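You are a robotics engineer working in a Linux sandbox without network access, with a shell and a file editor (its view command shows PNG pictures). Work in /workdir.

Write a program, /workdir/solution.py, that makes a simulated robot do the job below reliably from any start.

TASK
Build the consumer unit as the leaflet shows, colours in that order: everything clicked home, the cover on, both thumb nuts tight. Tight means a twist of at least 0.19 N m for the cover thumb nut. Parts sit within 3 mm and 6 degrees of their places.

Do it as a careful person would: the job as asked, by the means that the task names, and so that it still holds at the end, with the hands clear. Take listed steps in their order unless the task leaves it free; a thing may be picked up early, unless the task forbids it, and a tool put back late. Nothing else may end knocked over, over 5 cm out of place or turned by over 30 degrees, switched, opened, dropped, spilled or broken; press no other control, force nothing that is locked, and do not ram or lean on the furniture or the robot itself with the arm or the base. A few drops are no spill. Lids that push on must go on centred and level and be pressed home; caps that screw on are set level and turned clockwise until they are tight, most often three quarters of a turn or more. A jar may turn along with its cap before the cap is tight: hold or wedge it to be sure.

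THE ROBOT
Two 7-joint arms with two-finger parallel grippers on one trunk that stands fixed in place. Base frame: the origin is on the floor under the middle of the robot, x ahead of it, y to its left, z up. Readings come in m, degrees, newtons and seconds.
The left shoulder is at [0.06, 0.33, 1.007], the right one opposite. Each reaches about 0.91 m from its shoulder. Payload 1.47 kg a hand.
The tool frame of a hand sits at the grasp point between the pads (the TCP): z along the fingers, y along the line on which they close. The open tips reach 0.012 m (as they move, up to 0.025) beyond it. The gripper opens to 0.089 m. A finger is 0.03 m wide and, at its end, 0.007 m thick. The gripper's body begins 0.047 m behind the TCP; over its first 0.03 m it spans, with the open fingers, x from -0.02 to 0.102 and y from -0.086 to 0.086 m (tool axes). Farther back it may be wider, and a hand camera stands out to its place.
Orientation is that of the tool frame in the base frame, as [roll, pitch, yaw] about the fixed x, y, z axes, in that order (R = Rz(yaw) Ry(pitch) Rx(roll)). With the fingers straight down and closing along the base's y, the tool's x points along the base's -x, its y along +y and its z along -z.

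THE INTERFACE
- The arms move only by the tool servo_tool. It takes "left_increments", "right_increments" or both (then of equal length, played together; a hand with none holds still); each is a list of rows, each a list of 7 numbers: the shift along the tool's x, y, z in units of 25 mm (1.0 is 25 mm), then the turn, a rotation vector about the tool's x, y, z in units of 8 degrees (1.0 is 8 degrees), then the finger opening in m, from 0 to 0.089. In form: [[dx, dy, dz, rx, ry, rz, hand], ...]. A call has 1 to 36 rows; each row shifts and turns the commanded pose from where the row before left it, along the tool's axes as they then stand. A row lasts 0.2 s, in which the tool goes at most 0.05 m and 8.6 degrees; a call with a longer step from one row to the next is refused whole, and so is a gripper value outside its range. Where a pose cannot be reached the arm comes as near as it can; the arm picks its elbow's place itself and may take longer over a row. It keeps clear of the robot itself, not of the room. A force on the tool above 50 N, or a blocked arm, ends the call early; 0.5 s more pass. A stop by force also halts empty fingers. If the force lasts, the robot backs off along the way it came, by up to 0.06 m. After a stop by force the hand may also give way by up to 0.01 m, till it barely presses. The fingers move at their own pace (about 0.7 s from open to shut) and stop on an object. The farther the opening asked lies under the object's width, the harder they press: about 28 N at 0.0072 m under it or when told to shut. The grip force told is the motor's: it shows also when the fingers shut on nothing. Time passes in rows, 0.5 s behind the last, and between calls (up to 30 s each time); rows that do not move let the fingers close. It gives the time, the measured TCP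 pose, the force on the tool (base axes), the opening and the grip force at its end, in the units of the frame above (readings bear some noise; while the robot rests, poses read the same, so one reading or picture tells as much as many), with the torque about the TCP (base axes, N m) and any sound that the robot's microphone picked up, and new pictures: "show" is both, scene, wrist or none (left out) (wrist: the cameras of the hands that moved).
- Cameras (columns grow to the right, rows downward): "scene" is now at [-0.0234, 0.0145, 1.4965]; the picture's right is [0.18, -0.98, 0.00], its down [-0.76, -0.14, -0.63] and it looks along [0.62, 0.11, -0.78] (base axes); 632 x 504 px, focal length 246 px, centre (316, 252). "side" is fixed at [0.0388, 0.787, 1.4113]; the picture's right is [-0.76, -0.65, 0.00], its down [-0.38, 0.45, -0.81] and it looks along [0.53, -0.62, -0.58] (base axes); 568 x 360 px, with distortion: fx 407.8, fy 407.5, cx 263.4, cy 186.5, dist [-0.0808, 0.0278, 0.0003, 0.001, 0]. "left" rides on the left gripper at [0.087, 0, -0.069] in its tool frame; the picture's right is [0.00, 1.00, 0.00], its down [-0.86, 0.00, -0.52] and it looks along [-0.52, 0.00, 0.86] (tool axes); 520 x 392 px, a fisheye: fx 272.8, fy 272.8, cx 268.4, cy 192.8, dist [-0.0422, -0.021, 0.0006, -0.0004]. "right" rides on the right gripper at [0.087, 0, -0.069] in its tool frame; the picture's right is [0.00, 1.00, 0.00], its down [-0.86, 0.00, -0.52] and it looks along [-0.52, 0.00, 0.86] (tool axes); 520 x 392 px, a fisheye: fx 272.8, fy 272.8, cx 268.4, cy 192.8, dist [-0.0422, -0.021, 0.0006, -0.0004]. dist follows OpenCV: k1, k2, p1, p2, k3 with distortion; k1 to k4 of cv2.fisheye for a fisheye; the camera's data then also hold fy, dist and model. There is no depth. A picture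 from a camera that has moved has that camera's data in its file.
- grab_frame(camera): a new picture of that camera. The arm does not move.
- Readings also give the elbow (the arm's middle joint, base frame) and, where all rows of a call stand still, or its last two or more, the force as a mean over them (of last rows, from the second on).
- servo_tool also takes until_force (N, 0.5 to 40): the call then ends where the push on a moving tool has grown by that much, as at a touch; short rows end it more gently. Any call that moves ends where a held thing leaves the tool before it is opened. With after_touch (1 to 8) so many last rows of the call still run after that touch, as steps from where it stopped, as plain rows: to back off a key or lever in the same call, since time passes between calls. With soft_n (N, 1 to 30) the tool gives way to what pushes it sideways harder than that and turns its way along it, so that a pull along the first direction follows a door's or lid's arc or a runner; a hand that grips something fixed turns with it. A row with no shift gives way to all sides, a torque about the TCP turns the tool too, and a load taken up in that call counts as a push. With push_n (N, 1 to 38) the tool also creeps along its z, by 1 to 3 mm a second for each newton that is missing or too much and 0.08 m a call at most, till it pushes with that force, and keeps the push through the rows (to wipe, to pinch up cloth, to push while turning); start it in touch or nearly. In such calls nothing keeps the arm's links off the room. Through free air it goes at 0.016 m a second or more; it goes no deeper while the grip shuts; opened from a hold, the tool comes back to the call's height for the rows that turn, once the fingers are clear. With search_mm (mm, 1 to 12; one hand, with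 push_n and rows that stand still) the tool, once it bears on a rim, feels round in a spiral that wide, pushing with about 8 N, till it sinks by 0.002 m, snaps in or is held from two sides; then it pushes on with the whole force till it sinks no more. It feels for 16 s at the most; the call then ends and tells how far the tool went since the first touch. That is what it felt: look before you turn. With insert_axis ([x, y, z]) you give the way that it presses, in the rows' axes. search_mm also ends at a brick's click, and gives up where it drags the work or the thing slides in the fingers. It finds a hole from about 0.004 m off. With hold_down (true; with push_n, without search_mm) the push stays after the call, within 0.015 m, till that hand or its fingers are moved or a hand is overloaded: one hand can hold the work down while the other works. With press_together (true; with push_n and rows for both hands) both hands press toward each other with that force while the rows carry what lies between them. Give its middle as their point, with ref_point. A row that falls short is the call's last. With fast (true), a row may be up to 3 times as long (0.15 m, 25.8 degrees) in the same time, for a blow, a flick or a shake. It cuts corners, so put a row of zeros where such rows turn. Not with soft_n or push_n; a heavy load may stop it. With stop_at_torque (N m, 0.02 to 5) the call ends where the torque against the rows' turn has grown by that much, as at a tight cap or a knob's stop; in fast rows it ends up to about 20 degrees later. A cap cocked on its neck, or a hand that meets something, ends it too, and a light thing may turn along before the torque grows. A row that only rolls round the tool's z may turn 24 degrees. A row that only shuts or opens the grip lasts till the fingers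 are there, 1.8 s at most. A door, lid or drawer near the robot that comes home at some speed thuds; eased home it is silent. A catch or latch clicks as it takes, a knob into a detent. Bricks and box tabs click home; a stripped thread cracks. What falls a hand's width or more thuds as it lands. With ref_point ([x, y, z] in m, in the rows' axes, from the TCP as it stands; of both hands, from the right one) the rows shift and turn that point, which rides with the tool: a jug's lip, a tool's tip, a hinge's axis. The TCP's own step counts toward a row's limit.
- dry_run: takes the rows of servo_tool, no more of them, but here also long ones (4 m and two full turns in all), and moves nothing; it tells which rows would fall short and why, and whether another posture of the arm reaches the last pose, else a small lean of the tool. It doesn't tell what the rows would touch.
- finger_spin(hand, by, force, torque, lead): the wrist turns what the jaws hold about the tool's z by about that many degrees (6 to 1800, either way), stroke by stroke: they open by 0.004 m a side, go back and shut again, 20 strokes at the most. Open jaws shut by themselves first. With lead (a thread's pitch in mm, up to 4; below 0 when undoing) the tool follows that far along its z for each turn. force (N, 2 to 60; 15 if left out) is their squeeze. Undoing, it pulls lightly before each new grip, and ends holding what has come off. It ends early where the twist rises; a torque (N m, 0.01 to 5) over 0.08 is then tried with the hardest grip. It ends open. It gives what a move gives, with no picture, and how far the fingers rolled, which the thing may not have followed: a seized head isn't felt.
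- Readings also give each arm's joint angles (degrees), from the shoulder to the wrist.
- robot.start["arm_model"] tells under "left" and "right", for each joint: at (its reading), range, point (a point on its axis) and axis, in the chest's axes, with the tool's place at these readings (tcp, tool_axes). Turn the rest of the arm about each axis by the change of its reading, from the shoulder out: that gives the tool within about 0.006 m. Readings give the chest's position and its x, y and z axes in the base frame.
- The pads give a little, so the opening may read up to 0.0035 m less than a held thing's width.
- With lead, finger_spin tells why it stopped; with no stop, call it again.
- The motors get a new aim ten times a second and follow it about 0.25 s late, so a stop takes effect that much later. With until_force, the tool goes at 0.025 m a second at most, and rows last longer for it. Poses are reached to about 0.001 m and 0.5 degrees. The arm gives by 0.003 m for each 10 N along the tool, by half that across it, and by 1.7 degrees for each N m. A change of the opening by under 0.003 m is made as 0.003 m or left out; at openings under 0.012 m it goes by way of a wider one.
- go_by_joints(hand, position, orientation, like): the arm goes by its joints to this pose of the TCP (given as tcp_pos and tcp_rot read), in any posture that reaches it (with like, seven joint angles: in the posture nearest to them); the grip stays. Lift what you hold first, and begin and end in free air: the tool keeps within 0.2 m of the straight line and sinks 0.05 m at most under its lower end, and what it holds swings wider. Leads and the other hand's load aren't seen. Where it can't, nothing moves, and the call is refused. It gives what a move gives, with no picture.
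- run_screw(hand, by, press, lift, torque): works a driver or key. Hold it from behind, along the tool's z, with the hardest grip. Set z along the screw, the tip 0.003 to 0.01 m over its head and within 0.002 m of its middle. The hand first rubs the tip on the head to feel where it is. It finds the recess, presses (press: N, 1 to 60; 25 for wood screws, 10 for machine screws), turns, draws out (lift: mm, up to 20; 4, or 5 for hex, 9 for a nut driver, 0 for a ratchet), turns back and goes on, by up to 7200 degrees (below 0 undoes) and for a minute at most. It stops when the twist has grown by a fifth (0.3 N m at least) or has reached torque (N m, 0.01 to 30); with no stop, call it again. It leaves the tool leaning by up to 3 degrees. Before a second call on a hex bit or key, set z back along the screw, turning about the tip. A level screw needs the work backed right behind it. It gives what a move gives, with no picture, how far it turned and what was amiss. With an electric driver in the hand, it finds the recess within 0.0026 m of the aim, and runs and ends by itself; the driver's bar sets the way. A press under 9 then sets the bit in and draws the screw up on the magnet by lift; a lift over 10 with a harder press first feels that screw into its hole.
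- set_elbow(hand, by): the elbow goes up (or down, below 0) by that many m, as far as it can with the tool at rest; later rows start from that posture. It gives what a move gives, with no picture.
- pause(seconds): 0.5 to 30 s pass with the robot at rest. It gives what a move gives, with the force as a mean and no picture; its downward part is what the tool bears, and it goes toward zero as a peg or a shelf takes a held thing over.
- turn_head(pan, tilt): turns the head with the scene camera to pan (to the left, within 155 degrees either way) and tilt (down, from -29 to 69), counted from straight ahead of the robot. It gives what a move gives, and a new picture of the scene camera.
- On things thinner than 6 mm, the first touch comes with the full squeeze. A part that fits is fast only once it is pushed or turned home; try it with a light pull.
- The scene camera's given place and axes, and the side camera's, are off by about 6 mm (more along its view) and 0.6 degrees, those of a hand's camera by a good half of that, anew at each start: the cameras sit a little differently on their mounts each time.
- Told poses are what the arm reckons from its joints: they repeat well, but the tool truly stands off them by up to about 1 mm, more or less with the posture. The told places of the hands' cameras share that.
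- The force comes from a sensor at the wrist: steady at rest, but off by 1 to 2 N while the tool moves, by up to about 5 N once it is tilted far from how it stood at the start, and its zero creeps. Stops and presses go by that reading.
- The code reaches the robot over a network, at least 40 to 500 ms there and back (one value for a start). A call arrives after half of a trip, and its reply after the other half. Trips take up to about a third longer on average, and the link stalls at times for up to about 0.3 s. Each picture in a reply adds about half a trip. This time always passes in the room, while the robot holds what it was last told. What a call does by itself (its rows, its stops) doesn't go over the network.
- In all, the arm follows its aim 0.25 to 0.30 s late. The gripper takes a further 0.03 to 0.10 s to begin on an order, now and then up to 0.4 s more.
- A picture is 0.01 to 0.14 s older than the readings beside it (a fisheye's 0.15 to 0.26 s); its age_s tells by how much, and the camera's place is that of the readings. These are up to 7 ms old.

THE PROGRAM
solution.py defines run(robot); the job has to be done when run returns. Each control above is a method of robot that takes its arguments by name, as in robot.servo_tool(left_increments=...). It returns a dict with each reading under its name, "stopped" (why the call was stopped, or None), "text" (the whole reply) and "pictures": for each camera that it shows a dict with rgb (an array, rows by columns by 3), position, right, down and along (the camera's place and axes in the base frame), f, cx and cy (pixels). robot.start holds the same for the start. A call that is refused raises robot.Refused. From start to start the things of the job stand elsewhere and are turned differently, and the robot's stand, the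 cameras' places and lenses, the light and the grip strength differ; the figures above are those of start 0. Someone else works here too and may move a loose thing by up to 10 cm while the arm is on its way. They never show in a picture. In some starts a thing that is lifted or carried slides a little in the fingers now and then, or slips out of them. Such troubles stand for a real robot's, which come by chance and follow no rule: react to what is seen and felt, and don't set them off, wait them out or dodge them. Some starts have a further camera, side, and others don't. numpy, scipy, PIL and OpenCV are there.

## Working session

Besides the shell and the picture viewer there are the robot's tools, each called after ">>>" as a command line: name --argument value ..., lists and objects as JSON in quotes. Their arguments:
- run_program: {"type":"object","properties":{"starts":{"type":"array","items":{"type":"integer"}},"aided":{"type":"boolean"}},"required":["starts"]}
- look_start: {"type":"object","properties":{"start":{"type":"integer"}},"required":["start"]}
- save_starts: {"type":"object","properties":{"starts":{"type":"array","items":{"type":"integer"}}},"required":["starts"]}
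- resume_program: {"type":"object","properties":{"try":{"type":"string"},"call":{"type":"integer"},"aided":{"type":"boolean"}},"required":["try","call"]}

Start 0 reads:
clock: 0.0
left_tcp_pos: [0.3745, 0.1148, 1.0988]
left_tcp_rot: [180.0, 0.0, -179.8]
left_ft_force: [0.0, 0.0, 0.0]
left_torque: [0.0, 0.0, 0.0]
left_finger_gap: 0.0889
left_finger_force: 0.0
left_joint angles: [52.0, -19.2, -14.3, 114.0, -4.7, 84.7, -140.9]
left_elbow: [0.0401, 0.376, 1.3001]
right_tcp_pos: [0.4171, -0.2007, 1.0496]
right_tcp_rot: [-180.0, 0.0, 179.9]
right_ft_force: [0.0, 0.0, 0.0]
right_torque: [0.0, 0.0, 0.0]
right_finger_gap: 0.0889
right_finger_force: 0.2
right_joint angles: [80.8, -31.8, -47.5, 121.7, -23.1, 81.8, -138.5]
right_elbow: [0.078, -0.459, 1.2751]
chest position: [0.0001, 0.0001, 1.007]
chest axes: [[1.0, -0.0002, 0.0], [0.0002, 1.0, 0.0], [0.0, 0.0, 1.0]]
head pan, tilt: [10.5, 50.8]
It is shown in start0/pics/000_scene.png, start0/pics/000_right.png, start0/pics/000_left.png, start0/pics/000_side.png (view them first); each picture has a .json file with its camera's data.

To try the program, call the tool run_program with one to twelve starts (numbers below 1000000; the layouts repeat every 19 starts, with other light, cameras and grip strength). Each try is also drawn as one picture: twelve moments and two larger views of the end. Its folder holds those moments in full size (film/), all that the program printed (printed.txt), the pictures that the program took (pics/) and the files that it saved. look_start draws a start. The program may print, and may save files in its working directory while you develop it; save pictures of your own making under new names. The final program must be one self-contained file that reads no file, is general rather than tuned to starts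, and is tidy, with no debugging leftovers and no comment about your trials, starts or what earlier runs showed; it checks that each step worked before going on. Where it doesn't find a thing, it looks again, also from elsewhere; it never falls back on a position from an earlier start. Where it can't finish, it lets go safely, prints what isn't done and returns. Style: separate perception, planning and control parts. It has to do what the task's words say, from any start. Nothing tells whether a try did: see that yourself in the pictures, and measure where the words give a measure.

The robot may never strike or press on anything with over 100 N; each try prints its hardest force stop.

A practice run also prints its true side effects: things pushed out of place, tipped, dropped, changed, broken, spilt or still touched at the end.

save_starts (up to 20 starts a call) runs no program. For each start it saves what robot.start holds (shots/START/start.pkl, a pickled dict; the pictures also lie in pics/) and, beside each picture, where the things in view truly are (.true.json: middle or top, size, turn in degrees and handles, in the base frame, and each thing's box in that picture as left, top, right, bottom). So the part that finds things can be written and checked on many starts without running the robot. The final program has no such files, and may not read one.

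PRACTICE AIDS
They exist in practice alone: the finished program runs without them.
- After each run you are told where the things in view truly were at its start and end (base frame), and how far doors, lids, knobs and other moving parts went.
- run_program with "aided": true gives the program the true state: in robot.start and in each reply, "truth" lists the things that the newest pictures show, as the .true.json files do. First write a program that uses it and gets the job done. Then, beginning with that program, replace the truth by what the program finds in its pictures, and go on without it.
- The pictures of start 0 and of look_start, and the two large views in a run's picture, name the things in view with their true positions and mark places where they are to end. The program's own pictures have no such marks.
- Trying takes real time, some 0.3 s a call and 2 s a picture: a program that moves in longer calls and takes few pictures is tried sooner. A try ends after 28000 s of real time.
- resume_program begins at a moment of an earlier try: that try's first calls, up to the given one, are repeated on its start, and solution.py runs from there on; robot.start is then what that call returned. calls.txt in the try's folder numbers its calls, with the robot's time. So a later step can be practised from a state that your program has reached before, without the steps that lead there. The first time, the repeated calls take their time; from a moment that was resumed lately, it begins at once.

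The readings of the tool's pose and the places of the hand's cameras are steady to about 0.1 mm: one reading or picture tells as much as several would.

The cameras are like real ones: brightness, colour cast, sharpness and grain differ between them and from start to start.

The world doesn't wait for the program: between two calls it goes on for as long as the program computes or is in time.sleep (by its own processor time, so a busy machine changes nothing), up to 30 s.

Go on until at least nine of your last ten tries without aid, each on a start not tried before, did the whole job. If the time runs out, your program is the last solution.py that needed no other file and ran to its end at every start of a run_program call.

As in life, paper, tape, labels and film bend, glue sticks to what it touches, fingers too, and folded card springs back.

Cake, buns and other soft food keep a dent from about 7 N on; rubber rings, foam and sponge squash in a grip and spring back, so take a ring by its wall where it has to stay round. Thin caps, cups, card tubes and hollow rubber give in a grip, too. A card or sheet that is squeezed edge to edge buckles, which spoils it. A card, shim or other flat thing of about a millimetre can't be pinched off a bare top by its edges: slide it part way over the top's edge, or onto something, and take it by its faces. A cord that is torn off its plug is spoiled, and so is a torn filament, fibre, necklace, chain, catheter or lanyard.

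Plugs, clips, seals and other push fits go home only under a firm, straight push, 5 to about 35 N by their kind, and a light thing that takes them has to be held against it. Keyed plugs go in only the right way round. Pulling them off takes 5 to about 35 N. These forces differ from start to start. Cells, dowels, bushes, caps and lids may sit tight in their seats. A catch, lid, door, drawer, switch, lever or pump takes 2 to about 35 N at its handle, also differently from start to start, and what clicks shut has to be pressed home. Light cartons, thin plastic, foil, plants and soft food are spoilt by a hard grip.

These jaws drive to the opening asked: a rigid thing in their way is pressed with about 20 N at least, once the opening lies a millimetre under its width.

```bash
cd /workdir; ls -laR . | head -60; nproc; free -g; python3 -c "import sys, numpy, scipy, cv2, PIL; print(sys.version, numpy.__version__, scipy.__version__, cv2.__version__, PIL.__version__)"
```

```text
.:
total 16
drwxr-xr-x  4 agent agent 4096 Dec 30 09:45 .
drwxr-xr-x 22 root  root  4096 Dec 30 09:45 ..
drwxr-xr-x  2 agent agent 4096 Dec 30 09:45 pics
drwxr-xr-x  3 agent agent 4096 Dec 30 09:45 start0

./pics:
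total 8
drwxr-xr-x 2 agent agent 4096 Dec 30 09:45 .
drwxr-xr-x 4 agent agent 4096 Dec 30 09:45 ..

./start0:
total 12
drwxr-xr-x 3 agent agent 4096 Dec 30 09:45 .
drwxr-xr-x 4 agent agent 4096 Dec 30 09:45 ..
drwxr-xr-x 2 agent agent 4096 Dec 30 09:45 pics

./start0/pics:
total 1464
drwxr-xr-x 2 agent agent   4096 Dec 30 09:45 .
drwxr-xr-x 3 agent agent   4096 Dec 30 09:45 ..
-rw-r--r-- 1 agent agent    271 Jan  1  1970 000_left.json
-rw-r--r-- 1 agent agent 341845 Jan  1  1970 000_left.png
-rw-r--r-- 1 agent agent    274 Jan  1  1970 000_right.json
-rw-r--r-- 1 agent agent 285916 Jan  1  1970 000_right.png
-rw-r--r-- 1 agent agent    198 Jan  1  1970 000_scene.json
-rw-r--r-- 1 agent agent 485397 Jan  1  1970 000_scene.png
-rw-r--r-- 1 agent agent    274 Jan  1  1970 000_side.json
-rw-r--r-- 1 agent agent 355447 Jan  1  1970 000_side.png
2
               total        used        free      shared  buff/cache   available
Mem:               3           0           3           0           0           3
Swap:              0           0           0
3.13.15 (main, Aug  5 2026, 12:25:43) [GCC 15.3.0] 2.3.5 1.16.1 4.12.0 12.3.0
```

View /workdir/start0/pics/000_scene.png

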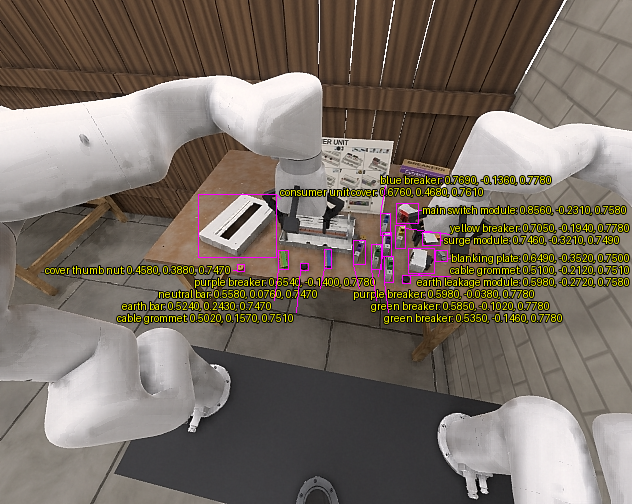

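View /workdir/start0/pics/000_right.png

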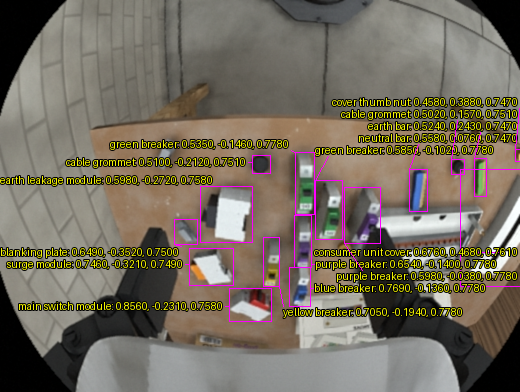

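View /workdir/start0/pics/000_left.png

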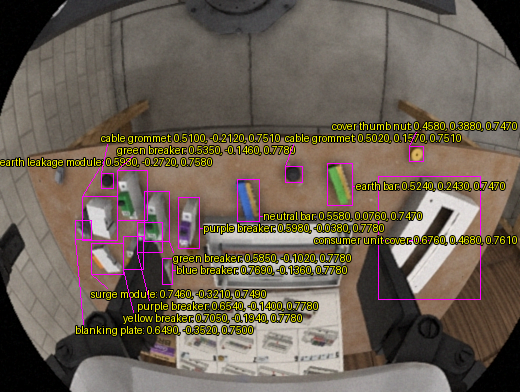

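View /workdir/start0/pics/000_side.png

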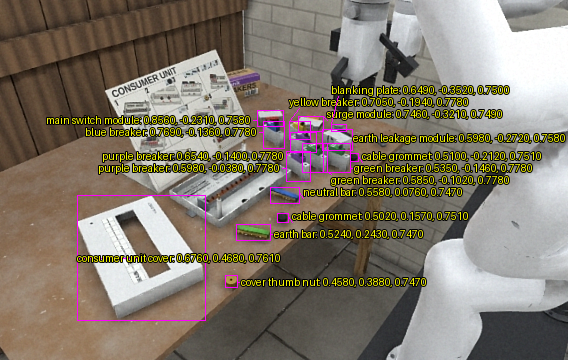

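>>> save_starts --starts '[0,1,2,3,4,5,6,7,8,9,10,11,12,13,14,15,16,17,18]'

```text
shots/0: start.pkl, pics/000_scene.true.json, pics/000_right.true.json, pics/000_left.true.json, pics/000_side.true.json
shots/1: start.pkl, pics/000_scene.true.json, pics/000_right.true.json, pics/000_left.true.json, pics/000_side.true.json
shots/2: start.pkl, pics/000_scene.true.json, pics/000_right.true.json, pics/000_left.true.json, pics/000_side.true.json
shots/3: start.pkl, pics/000_scene.true.json, pics/000_right.true.json, pics/000_left.true.json, pics/000_side.true.json
shots/4: start.pkl, pics/000_scene.true.json, pics/000_right.true.json, pics/000_left.true.json, pics/000_side.true.json
shots/5: start.pkl, pics/000_scene.true.json, pics/000_right.true.json, pics/000_left.true.json, pics/000_side.true.json
shots/6: start.pkl, pics/000_scene.true.json, pics/000_right.true.json, pics/000_left.true.json, pics/000_side.true.json
shots/7: start.pkl, pics/000_scene.true.json, pics/000_right.true.json, pics/000_left.true.json, pics/000_side.true.json
shots/8: start.pkl, pics/000_scene.true.json, pics/000_right.true.json, pics/000_left.true.json, pics/000_side.true.json
shots/9: start.pkl, pics/000_scene.true.json, pics/000_right.true.json, pics/000_left.true.json, pics/000_side.true.json
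shots/10: start.pkl, pics/000_scene.true.json, pics/000_right.true.json, pics/000_left.true.json, pics/000_side.true.json
shots/11: start.pkl, pics/000_scene.true.json, pics/000_right.true.json, pics/000_left.true.json, pics/000_side.true.json
shots/12: start.pkl, pics/000_scene.true.json, pics/000_right.true.json, pics/000_left.true.json, pics/000_side.true.json
shots/13: start.pkl, pics/000_scene.true.json, pics/000_right.true.json, pics/000_left.true.json, pics/000_side.true.json
shots/14: start.pkl, pics/000_scene.true.json, pics/000_right.true.json, pics/000_left.true.json, pics/000_side.true.json
shots/15: start.pkl, pics/000_scene.true.json, pics/000_right.true.json, pics/000_left.true.json, pics/000_side.true.json
shots/16: start.pkl, pics/000_scene.true.json, pics/000_right.true.json, pics/000_left.true.json, pics/000_side.true.json
shots/17: start.pkl, pics/000_scene.true.json, pics/000_right.true.json, pics/000_left.true.json, pics/000_side.true.json
shots/18: start.pkl, pics/000_scene.true.json, pics/000_right.true.json, pics/000_left.true.json, pics/000_side.true.json
```

```bash
cd /workdir; cat start0/pics/*.json; ls -R shots | head -40
```

```text
{"position": [0.2881, 0.1144, 1.1678], "right": [-0.0041, 1.0, -0.0005], "down": [0.8558, 0.0038, 0.5173], "along": [0.5173, 0.0017, -0.8558], "f": 272.8, "cx": 268.4, "cy": 192.8, "fy": 272.8, "dist": [-0.0422, -0.021, 0.0006, -0.0004], "model": "fisheye", "age_s": 0.2}{"position": [0.3303, -0.2006, 1.1186], "right": [0.0013, 1.0, -0.001], "down": [0.8558, -0.0005, 0.5174], "along": [0.5174, -0.0016, -0.8558], "f": 272.8, "cx": 268.4, "cy": 192.8, "fy": 272.8, "dist": [-0.0422, -0.021, 0.0006, -0.0004], "model": "fisheye", "age_s": 0.237}{"position": [-0.0234, 0.0145, 1.4965], "right": [0.1814, -0.9834, 0.0],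 "down": [-0.7625, -0.1407, -0.6315], "along": [0.621, 0.1146, -0.7754], "f": 246.3, "cx": 316.0, "cy": 252.0, "age_s": 0.028}{"position": [0.0388, 0.787, 1.4113], "right": [-0.7609, -0.6488, 0.0], "down": [-0.3795, 0.445, -0.8111], "along": [0.5263, -0.6172, -0.5848], "f": 407.8, "cx": 263.4, "cy": 186.5, "fy": 407.5, "dist": [-0.0808, 0.0278, 0.0003, 0.001, 0], "model": "radial", "age_s": 0.111}shots:
0
1
10
11
12
13
14
15
16
17
18
2
3
4
5
6
7
8
9

shots/0:
pics
start.pkl

shots/0/pics:
000_left.json
000_left.png
000_left.true.json
000_right.json
000_right.png
000_right.true.json
000_scene.json
000_scene.png
000_scene.true.json
000_side.json
000_side.png
000_side.true.json

shots/1:
```

```bash
cd /workdir; cat shots/0/pics/000_side.true.json; echo; python3 -c "
import pickle
d=pickle.load(open('shots/0/start.pkl','rb'))
for k,v in d.items():
    if k=='pictures':
        for c,p in v.items(): print(c,{a:(b.shape if hasattr(b,'shape') and a=='rgb' else b) for a,b in p.items()})
    else: print(k,repr(v)[:3000])
"
```

```text
{"time_s": 0.0, "things": [{"name": "consumer unit cover", "centre": [0.676, 0.468, 0.761], "size": [0.29, 0.19, 0.042], "yaw": -16.0, "tilt": 0, "foot_top_z": [0.74, 0.782], "box": [77, 195, 205, 320]}, {"name": "main switch module", "centre": [0.856, -0.231, 0.758], "size": [0.036, 0.082, 0.077], "yaw": 140.0, "tilt": 90, "foot_top_z": [0.74, 0.775], "box": [257, 110, 283, 126]}, {"name": "surge module", "centre": [0.746, -0.321, 0.749], "size": [0.018, 0.082, 0.068], "yaw": -78.0, "tilt": 90, "foot_top_z": [0.74, 0.758], "box": [298, 116, 323, 131]}, {"name": "earth leakage module", "centre": [0.598, -0.272, 0.758], "size": [0.036, 0.082, 0.077], "yaw": -102.0, "tilt": 90, "foot_top_z": [0.74, 0.775], "box": [322, 129, 352, 150]}, {"name": "purple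 breaker", "centre": [0.654, -0.14, 0.778], "size": [0.018, 0.082, 0.077], "yaw": -91.0, "tilt": 0, "foot_top_z": [0.74, 0.817], "box": [290, 132, 316, 152]}, {"name": "purple breaker", "centre": [0.598, -0.038, 0.778], "size": [0.018, 0.082, 0.077], "yaw": -103.0, "tilt": 0, "foot_top_z": [0.74, 0.817], "box": [286, 151, 310, 181]}, {"name": "blue breaker", "centre": [0.769, -0.136, 0.778], "size": [0.018, 0.082, 0.077], "yaw": -99.0, "tilt": 0, "foot_top_z": [0.74, 0.817], "box": [263, 121, 284, 148]}, {"name": "yellow breaker", "centre": [0.705, -0.194, 0.778], "size": [0.018, 0.082, 0.077], "yaw": -99.0, "tilt": 0, "foot_top_z": [0.74, 0.817], "box": [289, 121, 310, 139]}, {"name": "green breaker", "centre": [0.585, -0.102, 0.778], "size": [0.018, 0.082, 0.077], "yaw": -95.0, "tilt": 0, "foot_top_z": [0.74, 0.817], "box": [302, 143, 327, 172]}, {"name": "green breaker", "centre": [0.535, -0.146, 0.778], "size": [0.018, 0.082, 0.077], "yaw": -89.0, "tilt": 0, "foot_top_z": [0.74, 0.817], "box": [323, 143, 350, 172]}, {"name": "neutral bar", "centre": [0.558, 0.076, 0.747], "size": [0.08, 0.014, 0.024], "yaw": -169.0, "tilt": 90, "foot_top_z": [0.74, 0.754], "box": [270, 187, 299, 203]}, {"name": "earth bar", "centre": [0.524, 0.243, 0.747], "size": [0.08, 0.014, 0.024], "yaw": -156.0, "tilt": 90, "foot_top_z": [0.74, 0.754], "box": [236, 224, 270, 240]}, {"name": "cable grommet", "centre": [0.51, -0.212, 0.751], "size": [0.027, 0.027, 0.022], "yaw": -174.0, "tilt": 0, "foot_top_z": [0.74, 0.762], "box": [350, 153, 358, 161]}, {"name": "cable grommet", "centre": [0.502, 0.157, 0.751], "size": [0.027, 0.027, 0.022], "yaw": 69.0, "tilt": 0, "foot_top_z": [0.74, 0.762], "box": [277, 213, 288, 222]}, {"name": "blanking plate", "centre": [0.649, -0.352, 0.75], "size": [0.017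, 0.052, 0.02], "yaw": 117.0, "tilt": 0, "foot_top_z": [0.74, 0.76], "box": [331, 124, 346, 131]}, {"name": "cover thumb nut", "centre": [0.458, 0.388, 0.747], "size": [0.023, 0.023, 0.014], "yaw": 21.0, "tilt": 0, "foot_top_z": [0.74, 0.754], "box": [225, 275, 237, 287]}]}
stopped None
text 'clock: 0.0\nleft_tcp_pos: [0.3745, 0.1148, 1.0988]\nleft_tcp_rot: [180.0, 0.0, -179.8]\nleft_ft_force: [0.0, 0.0, 0.0]\nleft_torque: [0.0, 0.0, 0.0]\nleft_finger_gap: 0.0889\nleft_finger_force: 0.0\nleft_joint angles: [52.0, -19.2, -14.3, 114.0, -4.7, 84.7, -140.9]\nleft_elbow: [0.0401, 0.376, 1.3001]\nright_tcp_pos: [0.4171, -0.2007, 1.0496]\nright_tcp_rot: [-180.0, 0.0, 179.9]\nright_ft_force: [0.0, 0.0, 0.0]\nright_torque: [0.0, 0.0, 0.0]\nright_finger_gap: 0.0889\nright_finger_force: 0.2\nright_joint angles: [80.8, -31.8, -47.5, 121.7, -23.1, 81.8, -138.5]\nright_elbow: [0.078, -0.459, 1.2751]\nchest position: [0.0001, 0.0001, 1.007]\nchest axes: [[1.0, -0.0002, 0.0], [0.0002, 1.0, 0.0], [0.0, 0.0, 1.0]]\nhead pan, tilt: [10.5, 50.8]'
clock 0.0
left_tcp_pos [0.3745, 0.1148, 1.0988]
left_tcp_rot [180.0, 0.0, -179.8]
left_ft_force [0.0, 0.0, 0.0]
left_torque [0.0, 0.0, 0.0]
left_finger_gap 0.0889
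left_finger_force 0.0
left_joint angles [52.0, -19.2, -14.3, 114.0, -4.7, 84.7, -140.9]
left_elbow [0.0401, 0.376, 1.3001]
right_tcp_pos [0.4171, -0.2007, 1.0496]
right_tcp_rot [-180.0, 0.0, 179.9]
right_ft_force [0.0, 0.0, 0.0]
right_torque [0.0, 0.0, 0.0]
right_finger_gap 0.0889
right_finger_force 0.2
right_joint angles [80.8, -31.8, -47.5, 121.7, -23.1, 81.8, -138.5]
right_elbow [0.078, -0.459, 1.2751]
chest position [0.0001, 0.0001, 1.007]
chest axes [[1.0, -0.0002, 0.0], [0.0002, 1.0, 0.0], [0.0, 0.0, 1.0]]
head pan, tilt [10.5, 50.8]
scene {'position': array([-0.0234,  0.0145,  1.4965]), 'right': array([ 0.1814, -0.9834,  0.    ]), 'down': array([-0.7625, -0.1407, -0.6315]), 'along': array([ 0.621 ,  0.1146, -0.7754]), 'f': 246.3, 'cx': 316.0, 'cy': 252.0, 'age_s': 0.028, 'rgb': (504, 632, 3)}
right {'position': array([ 0.3303, -0.2006,  1.1186]), 'right': array([ 0.0013,  1.    , -0.001 ]), 'down': array([ 8.558e-01, -5.000e-04,  5.174e-01]), 'along': array([ 0.5174, -0.0016, -0.8558]), 'f': 272.8, 'cx': 268.4, 'cy': 192.8, 'fy': 272.8, 'dist': array([-0.0422, -0.021 ,  0.0006, -0.0004]), 'model': 'fisheye', 'age_s': 0.237, 'rgb': (392, 520, 3)}
left {'position': array([0.2881, 0.1144, 1.1678]), 'right': array([-4.1e-03,  1.0e+00, -5.0e-04]), 'down': array([0.8558, 0.0038, 0.5173]), 'along': array([ 0.5173,  0.0017, -0.8558]), 'f': 272.8, 'cx': 268.4, 'cy': 192.8, 'fy': 272.8, 'dist': array([-0.0422, -0.021 ,  0.0006, -0.0004]), 'model': 'fisheye', 'age_s': 0.2, 'rgb': (392, 520, 3)}
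side {'position': array([0.0388, 0.787 , 1.4113]), 'right': array([-0.7609, -0.6488,  0.    ]), 'down': array([-0.3795,  0.445 , -0.8111]), 'along': array([ 0.5263, -0.6172, -0.5848]), 'f': 407.8, 'cx': 263.4, 'cy': 186.5, 'fy': 407.5, 'dist': array([-0.0808,  0.0278,  0.0003,  0.001 ,  0.    ]), 'model': 'radial', 'age_s': 0.111, 'rgb': (360, 568, 3)}
arm_model {'left': {'at': [52.0, -19.24, -14.32, 114.02, -4.69, 84.68, -140.91], 'range': [[-175.0, 175.0], [-116.0, 118.0], [-175.0, 175.0], [-3.0, 181.0], [-175.0, 175.0], [-95.0, 178.0], [-175.0, 175.0]], 'point': [[0.06, 0.33, 0.0], [0.06, 0.33, 0.0], [0.0005, 0.4061, 0.2766], [0.0403, 0.3762, 0.2934], [0.3154, 0.1626, 0.3386], [0.3154, 0.1626, 0.3386], [0.3745, 0.1149, 0.2416]], 'axis': [[0.0, 0.0, -1.0], [0.788, 0.6157, 0.0], [0.2029, -0.2597, -0.9441], [0.6197, 0.7806, -0.0815], [-0.7751, 0.625, 0.0926], [0.6277, 0.7785, -0.0002], [0.0, 0.0002, 1.0]], 'slides': [False, False, False, False, False, False, False], 'tcp': [0.3745, 0.1149, 0.0918], 'tool_axes': [[-1.0, -0.0037, 0.0], [-0.0037, 1.0, -0.0002], [0.0, -0.0002, -1.0]]}, 'right': {'at': [80.76, -31.8, -47.48, 121.67, -23.14, 81.79, -138.49], 'range': [[-175.0, 175.0], [-116.0, 118.0], [-175.0, 175.0], [-3.0, 181.0], [-175.0, 175.0], [-95.0, 178.0], [-175.0, 175.0]], 'point': [[0.06, -0.33, 0.0], [0.06, -0.33, 0.0], [0.0352, -0.4824, 0.249], [0.0782, -0.4589, 0.2677], [0.3602, -0.2506, 0.2893], [0.3602, -0.2506, 0.2893], [0.4172, -0.2004, 0.1923]], 'axis': [[0.0, 0.0, 1.0], [-0.987, 0.1605, 0.0], [-0.0846, -0.5202, 0.8499], [-0.5665, 0.7268, 0.3884], [0.7421, 0.6549, -0.143], [-0.6617, 0.7497, -0.0006], [0.0002, -0.0006, -1.0]], 'slides': [False, False, False, False, False, False, False], 'tcp': [0.4172, -0.2005, 0.0425], 'tool_axes': [[-1.0, 0.0014, -0.0002],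 [0.0014, 1.0, -0.0006], [0.0002, -0.0006, -1.0]]}}
```

```bash
cd /workdir; python3 -c "
import json,glob
for s in range(19):
    th={}
    for f in glob.glob(f'shots/{s}/pics/*.true.json'):
        for t in json.load(open(f))['things']:
            th[(t['name'],tuple(t['centre']))]=t
    print('== start',s)
    for k in sorted(th):
        t=th[k]; print('  ',t['name'],t['centre'],t['size'],t['yaw'],t['tilt'],t['foot_top_z'],{a:b for a,b in t.items() if a not in ('name','centre','size','yaw','tilt','foot_top_z','box')} or '')
" > /tmp/all.txt; head -120 /tmp/all.txt
```

```text
== start 0
   blanking plate [0.649, -0.352, 0.75] [0.017, 0.052, 0.02] 117.0 0 [0.74, 0.76] 
   blue breaker [0.769, -0.136, 0.778] [0.018, 0.082, 0.077] -99.0 0 [0.74, 0.817] 
   cable grommet [0.502, 0.157, 0.751] [0.027, 0.027, 0.022] 69.0 0 [0.74, 0.762] 
   cable grommet [0.51, -0.212, 0.751] [0.027, 0.027, 0.022] -174.0 0 [0.74, 0.762] 
   consumer unit cover [0.676, 0.468, 0.761] [0.29, 0.19, 0.042] -16.0 0 [0.74, 0.782] 
   cover thumb nut [0.458, 0.388, 0.747] [0.023, 0.023, 0.014] 21.0 0 [0.74, 0.754] 
   earth bar [0.524, 0.243, 0.747] [0.08, 0.014, 0.024] -156.0 90 [0.74, 0.754] 
   earth leakage module [0.598, -0.272, 0.758] [0.036, 0.082, 0.077] -102.0 90 [0.74, 0.775] 
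   green breaker [0.535, -0.146, 0.778] [0.018, 0.082, 0.077] -89.0 0 [0.74, 0.817] 
   green breaker [0.585, -0.102, 0.778] [0.018, 0.082, 0.077] -95.0 0 [0.74, 0.817] 
   main switch module [0.856, -0.231, 0.758] [0.036, 0.082, 0.077] 140.0 90 [0.74, 0.775] 
   neutral bar [0.558, 0.076, 0.747] [0.08, 0.014, 0.024] -169.0 90 [0.74, 0.754] 
   purple breaker [0.598, -0.038, 0.778] [0.018, 0.082, 0.077] -103.0 0 [0.74, 0.817] 
   purple breaker [0.654, -0.14, 0.778] [0.018, 0.082, 0.077] -91.0 0 [0.74, 0.817] 
   surge module [0.746, -0.321, 0.749] [0.018, 0.082, 0.068] -78.0 90 [0.74, 0.758] 
   yellow breaker [0.705, -0.194, 0.778] [0.018, 0.082, 0.077] -99.0 0 [0.74, 0.817] 
== start 1
   blanking plate [0.742, -0.432, 0.75] [0.017, 0.052, 0.02] -39.0 0 [0.74, 0.76] 
   blue breaker [0.808, -0.198, 0.778] [0.018, 0.082, 0.077] -109.0 0 [0.74, 0.817] 
   cable grommet [0.721, -0.211, 0.751] [0.027, 0.027, 0.022] -102.0 0 [0.74, 0.762] 
   cable grommet [0.749, -0.348, 0.751] [0.027, 0.027, 0.022] -109.0 0 [0.74, 0.762] 
   consumer unit cover [0.638, 0.415, 0.761] [0.29, 0.19, 0.042] -82.0 0 [0.74, 0.782] 
   cover thumb nut [0.469, 0.067, 0.747] [0.023, 0.023, 0.014] 131.0 0 [0.74, 0.754] 
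   earth bar [0.707, -0.142, 0.747] [0.08, 0.014, 0.024] -168.0 90 [0.74, 0.754] 
   earth leakage module [0.631, -0.409, 0.758] [0.036, 0.082, 0.077] 79.0 90 [0.74, 0.775] 
   green breaker [0.585, -0.281, 0.778] [0.018, 0.082, 0.077] -87.0 0 [0.74, 0.817] 
   green breaker [0.645, -0.189, 0.778] [0.018, 0.082, 0.077] -93.0 0 [0.74, 0.817] 
   main switch module [0.822, -0.086, 0.778] [0.036, 0.082, 0.077] 155.0 0 [0.74, 0.817] 
   neutral bar [0.51, -0.018, 0.747] [0.08, 0.014, 0.024] -76.0 90 [0.74, 0.754] 
   purple breaker [0.522, -0.194, 0.778] [0.018, 0.082, 0.077] -74.0 0 [0.74, 0.817] 
   purple breaker [0.639, -0.232, 0.778] [0.018, 0.082, 0.077] -100.0 0 [0.74, 0.817] 
   surge module [0.836, -0.312, 0.749] [0.018, 0.082, 0.068] -57.0 90 [0.74, 0.758] 
   yellow breaker [0.699, -0.286, 0.778] [0.018, 0.082, 0.077] -97.0 0 [0.74, 0.817] 
== start 2
   blanking plate [0.497, -0.299, 0.75] [0.017, 0.052, 0.02] -116.0 0 [0.74, 0.76] 
   blue breaker [0.763, -0.23, 0.778] [0.018, 0.082, 0.077] -93.0 0 [0.74, 0.817] 
   cable grommet [0.507, -0.36, 0.751] [0.027, 0.027, 0.022] 148.0 0 [0.74, 0.762] 
   cable grommet [0.588, 0.2, 0.751] [0.027, 0.027, 0.022] -145.0 0 [0.74, 0.762] 
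   consumer unit cover [0.667, 0.457, 0.761] [0.29, 0.19, 0.042] 179.0 0 [0.74, 0.782] 
   cover thumb nut [0.781, 0.28, 0.747] [0.023, 0.023, 0.014] -99.0 0 [0.74, 0.754] 
   earth bar [0.503, -0.056, 0.747] [0.08, 0.014, 0.024] -9.0 90 [0.74, 0.754] 
   earth leakage module [0.831, -0.416, 0.758] [0.036, 0.082, 0.077] -113.0 90 [0.74, 0.775] 
   green breaker [0.526, -0.24, 0.778] [0.018, 0.082, 0.077] -90.0 0 [0.74, 0.817] 
   green breaker [0.614, -0.173, 0.778] [0.018, 0.082, 0.077] -108.0 0 [0.74, 0.817] 
   main switch module [0.774, -0.162, 0.758] [0.036, 0.082, 0.077] -179.0 90 [0.74, 0.775] 
   neutral bar [0.518, 0.086, 0.747] [0.08, 0.014, 0.024] 169.0 90 [0.74, 0.754] 
   purple breaker [0.513, -0.189, 0.778] [0.018, 0.082, 0.077] -68.0 0 [0.74, 0.817] 
   purple breaker [0.636, -0.233, 0.778] [0.018, 0.082, 0.077] -86.0 0 [0.74, 0.817] 
   surge module [0.713, -0.355, 0.749] [0.018, 0.082, 0.068] 2.0 90 [0.74, 0.758] 
   yellow breaker [0.716, -0.282, 0.778] [0.018, 0.082, 0.077] -90.0 0 [0.74, 0.817] 
== start 3
   blanking plate [0.786, -0.343, 0.75] [0.017, 0.052, 0.02] 42.0 0 [0.74, 0.76] 
   blue breaker [0.806, -0.171, 0.778] [0.018, 0.082, 0.077] -102.0 0 [0.74, 0.817] 
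   cable grommet [0.532, 0.155, 0.751] [0.027, 0.027, 0.022] -77.0 0 [0.74, 0.762] 
   cable grommet [0.534, -0.094, 0.751] [0.027, 0.027, 0.022] -158.0 0 [0.74, 0.762] 
   consumer unit cover [0.67, 0.416, 0.761] [0.29, 0.19, 0.042] 5.0 0 [0.74, 0.782] 
   cover thumb nut [0.525, 0.076, 0.747] [0.023, 0.023, 0.014] 116.0 0 [0.74, 0.754] 
   earth bar [0.781, 0.262, 0.747] [0.08, 0.014, 0.024] -17.0 90 [0.74, 0.754] 
   earth leakage module [0.467, -0.304, 0.758] [0.036, 0.082, 0.077] 80.0 90 [0.74, 0.775] 
   green breaker [0.521, -0.204, 0.778] [0.018, 0.082, 0.077] -85.0 0 [0.74, 0.817] 
   green breaker [0.706, -0.126, 0.778] [0.018, 0.082, 0.077] -78.0 0 [0.74, 0.817] 
   main switch module [0.817, 0.009, 0.778] [0.036, 0.082, 0.077] -12.0 0 [0.74, 0.817] 
   neutral bar [0.484, 0.229, 0.747] [0.08, 0.014, 0.024] -69.0 90 [0.74, 0.754] 
   purple breaker [0.541, -0.14, 0.778] [0.018, 0.082, 0.077] -92.0 0 [0.74, 0.817] 
   purple breaker [0.629, -0.184, 0.778] [0.018, 0.082, 0.077] -101.0 0 [0.74, 0.817] 
   surge module [0.605, -0.36, 0.749] [0.018, 0.082, 0.068] 156.0 90 [0.74, 0.758] 
   yellow breaker [0.662, -0.241, 0.778] [0.018, 0.082, 0.077] -113.0 0 [0.74, 0.817] 
== start 4
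   blanking plate [0.487, -0.397, 0.75] [0.017, 0.052, 0.02] -172.0 0 [0.74, 0.76] 
   blue breaker [0.722, -0.343, 0.778] [0.018, 0.082, 0.077] -57.0 0 [0.74, 0.817] 
   cable grommet [0.769, -0.075, 0.751] [0.027, 0.027, 0.022] 132.0 0 [0.74, 0.762] 
   cable grommet [0.779, -0.143, 0.751] [0.027, 0.027, 0.022] -88.0 0 [0.74, 0.762] 
   consumer unit cover [0.609, 0.296, 0.761] [0.29, 0.19, 0.042] -148.0 0 [0.74, 0.782] 
   cover thumb nut [0.426, -0.097, 0.747] [0.023, 0.023, 0.014] 149.0 0 [0.74, 0.754] 
   earth bar [0.441, 0.081, 0.747] [0.08, 0.014, 0.024] -59.0 90 [0.74, 0.754] 
   earth leakage module [0.673, -0.457, 0.758] [0.036, 0.082, 0.077] 81.0 90 [0.74, 0.775] 
   green breaker [0.492, -0.264, 0.778] [0.018, 0.082, 0.077] -94.0 0 [0.74, 0.817] 
   green breaker [0.595, -0.241, 0.778] [0.018, 0.082, 0.077] -85.0 0 [0.74, 0.817] 
   main switch module [0.735, -0.228, 0.758] [0.036, 0.082, 0.077] -23.0 90 [0.74, 0.775] 
   neutral bar [0.525, -0.007, 0.747] [0.08, 0.014, 0.024] 110.0 90 [0.74, 0.754] 
   purple breaker [0.449, -0.169, 0.778] [0.018, 0.082, 0.077] -95.0 0 [0.74, 0.817] 
   purple breaker [0.589, -0.316, 0.778] [0.018, 0.082, 0.077] -88.0 0 [0.74, 0.817] 
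   surge module [0.533, -0.171, 0.774] [0.018, 0.082, 0.068] 15.0 0 [0.74, 0.808] 
   yellow breaker [0.579, -0.377, 0.778] [0.018, 0.082, 0.077] -102.0 0 [0.74, 0.817] 
== start 5
   blanking plate [0.678, -0.267, 0.75] [0.017, 0.052, 0.02] -60.0 0 [0.74, 0.76] 
   blue breaker [0.721, -0.207, 0.778] [0.018, 0.082, 0.077] -76.0 0 [0.74, 0.817] 
   cable grommet [0.786, -0.268, 0.751] [0.027, 0.027, 0.022] 16.0 0 [0.74, 0.762] 
   cable grommet [0.797, 0.033, 0.751] [0.027, 0.027, 0.022] -118.0 0 [0.74, 0.762] 
   consumer unit cover [0.674, 0.481, 0.761] [0.29, 0.19, 0.042] 42.0 0 [0.74, 0.782] 
   cover thumb nut [0.504, 0.022, 0.747] [0.023, 0.023, 0.014] 25.0 0 [0.74, 0.754] 
   earth bar [0.528, 0.096, 0.747] [0.08, 0.014, 0.024] -80.0 90 [0.74, 0.754] 
   earth leakage module [0.49, -0.417, 0.758] [0.036, 0.082, 0.077] -164.0 90 [0.74, 0.775] 
   green breaker [0.458, -0.16, 0.778] [0.018, 0.082, 0.077] -114.0 0 [0.74, 0.817] 
   green breaker [0.586, -0.111, 0.778] [0.018, 0.082, 0.077] -83.0 0 [0.74, 0.817] 
   main switch module [0.704, -0.128, 0.778] [0.036, 0.082, 0.077] -6.0 0 [0.74, 0.817] 
   neutral bar [0.444, 0.266, 0.747] [0.08, 0.014, 0.024] -175.0 90 [0.74, 0.754] 
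   purple breaker [0.475, -0.08, 0.778] [0.018, 0.082, 0.077] -105.0 0 [0.74, 0.817] 
   purple breaker [0.586, -0.18, 0.778] [0.018, 0.082, 0.077] -67.0 0 [0.74, 0.817] 
   surge module [0.752, -0.386, 0.749] [0.018, 0.082, 0.068] -6.0 90 [0.74, 0.758] 
   yellow breaker [0.511, -0.238, 0.778] [0.018, 0.082, 0.077] -101.0 0 [0.74, 0.817] 
== start 6
   blanking plate [0.641, -0.26, 0.75] [0.017, 0.052, 0.02] -111.0 0 [0.74, 0.76] 
   blue breaker [0.748, -0.197, 0.778] [0.018, 0.082, 0.077] -99.0 0 [0.74, 0.817] 
   cable grommet [0.559, -0.019, 0.751] [0.027, 0.027, 0.022] 107.0 0 [0.74, 0.762] 
   cable grommet [0.748, -0.1, 0.751] [0.027, 0.027, 0.022] -45.0 0 [0.74, 0.762] 
   consumer unit cover [0.698, 0.526, 0.761] [0.29, 0.19, 0.042] -121.0 0 [0.74, 0.782] 
   cover thumb nut [0.519, 0.253, 0.747] [0.023, 0.023, 0.014] -49.0 0 [0.74, 0.754] 
   earth bar [0.457, 0.17, 0.747] [0.08, 0.014, 0.024] -119.0 90 [0.74, 0.754] 
   earth leakage module [0.881, -0.118, 0.758] [0.036, 0.082, 0.077] -78.0 90 [0.74, 0.775] 
   green breaker [0.522, -0.154, 0.778] [0.018, 0.082, 0.077] -91.0 0 [0.74, 0.817] 
   green breaker [0.655, -0.078, 0.778] [0.018, 0.082, 0.077] -91.0 0 [0.74, 0.817] 
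   main switch module [0.504, -0.288, 0.758] [0.036, 0.082, 0.077] -114.0 90 [0.74, 0.775] 
   neutral bar [0.52, 0.069, 0.747] [0.08, 0.014, 0.024] 155.0 90 [0.74, 0.754] 
   purple breaker [0.502, -0.075, 0.778] [0.018, 0.082, 0.077] -74.0 0 [0.74, 0.817] 
   purple breaker [0.628, -0.123, 0.778] [0.018, 0.082, 0.077] -76.0 0 [0.74, 0.817] 
   surge module [0.747, -0.282, 0.749] [0.018, 0.082, 0.068] 112.0 90 [0.74, 0.758] 
   yellow breaker [0.643, -0.174, 0.778] [0.018, 0.082, 0.077] -99.0 0 [0.74, 0.817] 
== start 7
```

```bash
cd /workdir; mkdir -p v; python3 -c "
from PIL import Image
ims=[Image.open(f'shots/{s}/pics/000_side.png') for s in range(19)]
print([i.size for i in ims])
W,H=568,360
for k in range(0,19,6):
    m=Image.new('RGB',(W*3,H*2))
    for j,i in enumerate(ims[k:k+6]): m.paste(i,((j%3)*W,(j//3)*H))
    m.save(f'v/side{k}.png')
"
```

```text
[(568, 360), (568, 360), (568, 360), (568, 360), (568, 360), (568, 360), (568, 360), (568, 360), (568, 360), (568, 360), (568, 360), (568, 360), (568, 360), (568, 360), (568, 360), (568, 360), (568, 360), (568, 360), (568, 360)]
```

View /workdir/v/side0.png

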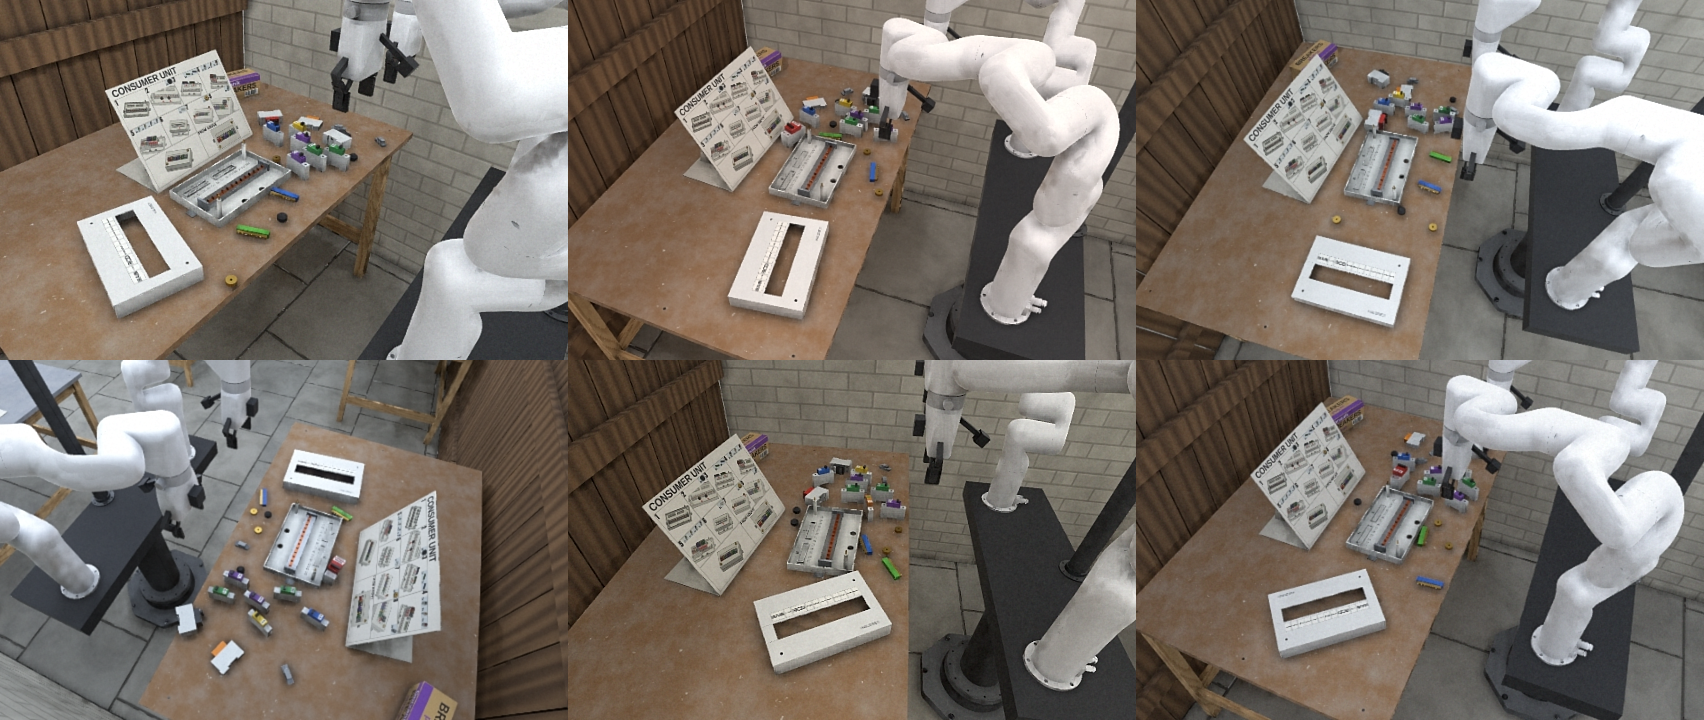

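```bash
cd /workdir; cut -d'[' -f1 /tmp/all.txt | sort | uniq -c | sort -rn | head -20; grep -E "module|bar|plate|nut|grommet|breaker|cover" /tmp/all.txt | sed -E 's/\[[^]]*\] \[([^]]*)\] [-0-9.]+ /[\1] /' | sort | uniq -c
```

```text
     38    purple breaker 
     38    green breaker 
     38    cable grommet 
     19    yellow breaker 
     19    surge module 
     19    neutral bar 
     19    main switch module 
     19    earth leakage module 
     19    earth bar 
     19    cover thumb nut 
     19    consumer unit cover 
     19    blue breaker 
     19    blanking plate 
      1 == start 9
      1 == start 8
      1 == start 7
      1 == start 6
      1 == start 5
      1 == start 4
      1 == start 3
     19    blanking plate [0.017, 0.052, 0.02] 0 [0.74, 0.76] 
     19    blue breaker [0.018, 0.082, 0.077] 0 [0.74, 0.817] 
     38    cable grommet [0.027, 0.027, 0.022] 0 [0.74, 0.762] 
     19    consumer unit cover [0.29, 0.19, 0.042] 0 [0.74, 0.782] 
     19    cover thumb nut [0.023, 0.023, 0.014] 0 [0.74, 0.754] 
     19    earth bar [0.08, 0.014, 0.024] 90 [0.74, 0.754] 
     19    earth leakage module [0.036, 0.082, 0.077] 90 [0.74, 0.775] 
     38    green breaker [0.018, 0.082, 0.077] 0 [0.74, 0.817] 
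      4    main switch module [0.036, 0.082, 0.077] 0 [0.74, 0.817] 
     15    main switch module [0.036, 0.082, 0.077] 90 [0.74, 0.775] 
      1    neutral bar [0.08, 0.014, 0.024] 0 [0.74, 0.764] 
     18    neutral bar [0.08, 0.014, 0.024] 90 [0.74, 0.754] 
     38    purple breaker [0.018, 0.082, 0.077] 0 [0.74, 0.817] 
      1    surge module [0.018, 0.082, 0.068] 0 [0.74, 0.808] 
     18    surge module [0.018, 0.082, 0.068] 90 [0.74, 0.758] 
     19    yellow breaker [0.018, 0.082, 0.077] 0 [0.74, 0.817] 
```

```bash
cd /workdir; mkdir -p dev; cat > dev/base.py <<'EOF'
import numpy as np, cv2, pickle, time
from scipy.spatial.transform import Rotation as Rot

def rpy(a): return Rot.from_euler('xyz', a, degrees=True).as_matrix()
def to_rpy(R): return Rot.from_matrix(R).as_euler('xyz', degrees=True)
def Rz(a): return Rot.from_euler('z', a, degrees=True).as_matrix()
def Ry(a): return Rot.from_euler('y', a, degrees=True).as_matrix()
def Rx(a): return Rot.from_euler('x', a, degrees=True).as_matrix()
DOWN = rpy([180, 0, 180])
CAM_P = np.array([0.087, 0, -0.069])
CAM_R = np.array([[0, 1, 0], [-0.8558, 0, -0.5173], [-0.5173, 0, 0.8558]]).T

class Arm:
    def __init__(s, robot, side):
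        s.robot, s.side = robot, side
        s.last = robot.start
        s.grip = 0.089
    def pose(s):
        return np.array(s.last[s.side + '_tcp_pos']), rpy(s.last[s.side + '_tcp_rot'])
    def rows(s, p0, R0, p1, R1, grip, step=0.04, turn=8.0):
        rv = Rot.from_matrix(R0.T @ R1).as_rotvec(degrees=True)
        n = int(max(1, np.ceil(np.linalg.norm(p1 - p0) / step), np.ceil(np.linalg.norm(rv) / turn)))
        out = []
        R = R0
        for i in range(n):
            out.append([*(R.T @ (p1 - p0) / n / 0.025), *(rv / n / 8), grip])
            R = R @ Rot.from_rotvec(rv / n, degrees=True).as_matrix()
        return [[float(v) for v in r] for r in out]
    def servo(s, rows, **kw):
        s.last = s.robot.servo_tool(**{s.side + '_increments': rows}, **kw)
        return s.last
    def move(s, p, R=None, grip=None, step=0.04, turn=8.0, **kw):
        p0, R0 = s.pose()
        if R is None: R = R0
        if grip is not None: s.grip = grip
        rows = s.rows(p0, R0, np.array(p, float), R, s.grip, step, turn)
        for i in range(0, len(rows), 36):
            r = s.servo(rows[i:i + 36], **kw)
            if r['stopped']: print('stopped', r['stopped']); break
        p1, R1 = s.pose()
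        e = np.linalg.norm(p1 - p); a = np.degrees(Rot.from_matrix(R1.T @ R).magnitude())
        if e > 0.003 or a > 1.5: print(s.side, 'miss', np.round(p1 - p, 4), round(a, 1), r['text'][:300])
        return r
    def look(s, campos, target, yaw=0.0):
        """camera at campos looking at target, tool x roughly to -x turned by yaw"""
        al = np.array(target, float) - campos; al /= np.linalg.norm(al)
        right = Rz(yaw) @ np.array([0, 1., 0]); right -= al * (right @ al); right /= np.linalg.norm(right)
        Rc = np.array([right, np.cross(al, right), al]).T
        R = Rc @ CAM_R.T
        u, _, vt = np.linalg.svd(R); R = u @ vt
        return np.array(campos) - R @ CAM_P, R
EOF
cat > dev/e1.py <<'EOF'
def run(robot):
    L = Arm(robot, 'left'); Rr = Arm(robot, 'right')
    shots = []
    def snap(side):
        r = robot.grab_frame(camera=side); shots.append(r['pictures'][side]); return r
    r = Rr.move([0.40, -0.35, 1.05]); print(r['text']); print(list(r))
    L.last = r
    for cp, tg in [([0.62, 0.12, 1.08], [0.95, 0.12, 0.85]), ([0.72, 0.12, 1.0], [0.95, 0.12, 0.86]), ([0.76, 0.04, 0.96], [0.95, 0.04, 0.86]), ([0.76, 0.20, 0.96], [0.95, 0.20, 0.86]),
                   ([0.68, 0.12, 1.0], [0.69, 0.12, 0.74]), ([0.55, 0.12, 0.95], [0.68, 0.12, 0.74])]:
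        p, R = L.look(np.array(cp), tg)
        print('go', p, to_rpy(R))
        if p[0] > 0.84: p[0] = 0.84
        r = L.move(p, R); print(r['text'])
        print(snap('left')['text'])
    pickle.dump(shots, open('shots.pkl', 'wb'))
EOF
cat dev/base.py dev/e1.py > solution.py
```

```text
(no output)
```

>>> look_start --start 1

```text
clock: 0.0
left_tcp_pos: [0.4548, 0.0841, 1.0282]
left_tcp_rot: [180.0, 0.0, 179.9]
left_ft_force: [0.0, 0.0, 0.0]
left_torque: [0.0, 0.0, 0.0]
left_finger_gap: 0.0888
left_finger_force: 0.1
left_joint angles: [28.8, -2.6, 3.1, 109.8, 0.1, 72.8, -148.3]
left_elbow: [0.0932, 0.3088, 1.302]
right_tcp_pos: [0.4175, -0.2696, 1.0277]
right_tcp_rot: [180.0, -0.2, 179.6]
right_ft_force: [0.0, 0.0, 0.0]
right_torque: [0.0, 0.0, 0.0]
right_finger_gap: 0.0888
right_finger_force: 0.0
right_joint angles: [86.3, -49.4, -54.1, 126.0, -37.8, 88.8, -134.2]
right_elbow: [0.0891, -0.535, 1.221]
chest position: [-0.0001, -0.0001, 1.0071]
chest axes: [[1.0, -0.0002, 0.0], [0.0002, 1.0, 0.0], [0.0, 0.0, 1.0]]
head pan, tilt: [3.0, 49.0]
pictures: runs/002_start1/pics/000_scene.png, runs/002_start1/pics/000_right.png, runs/002_start1/pics/000_left.png, runs/002_start1/pics/000_side.png
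```

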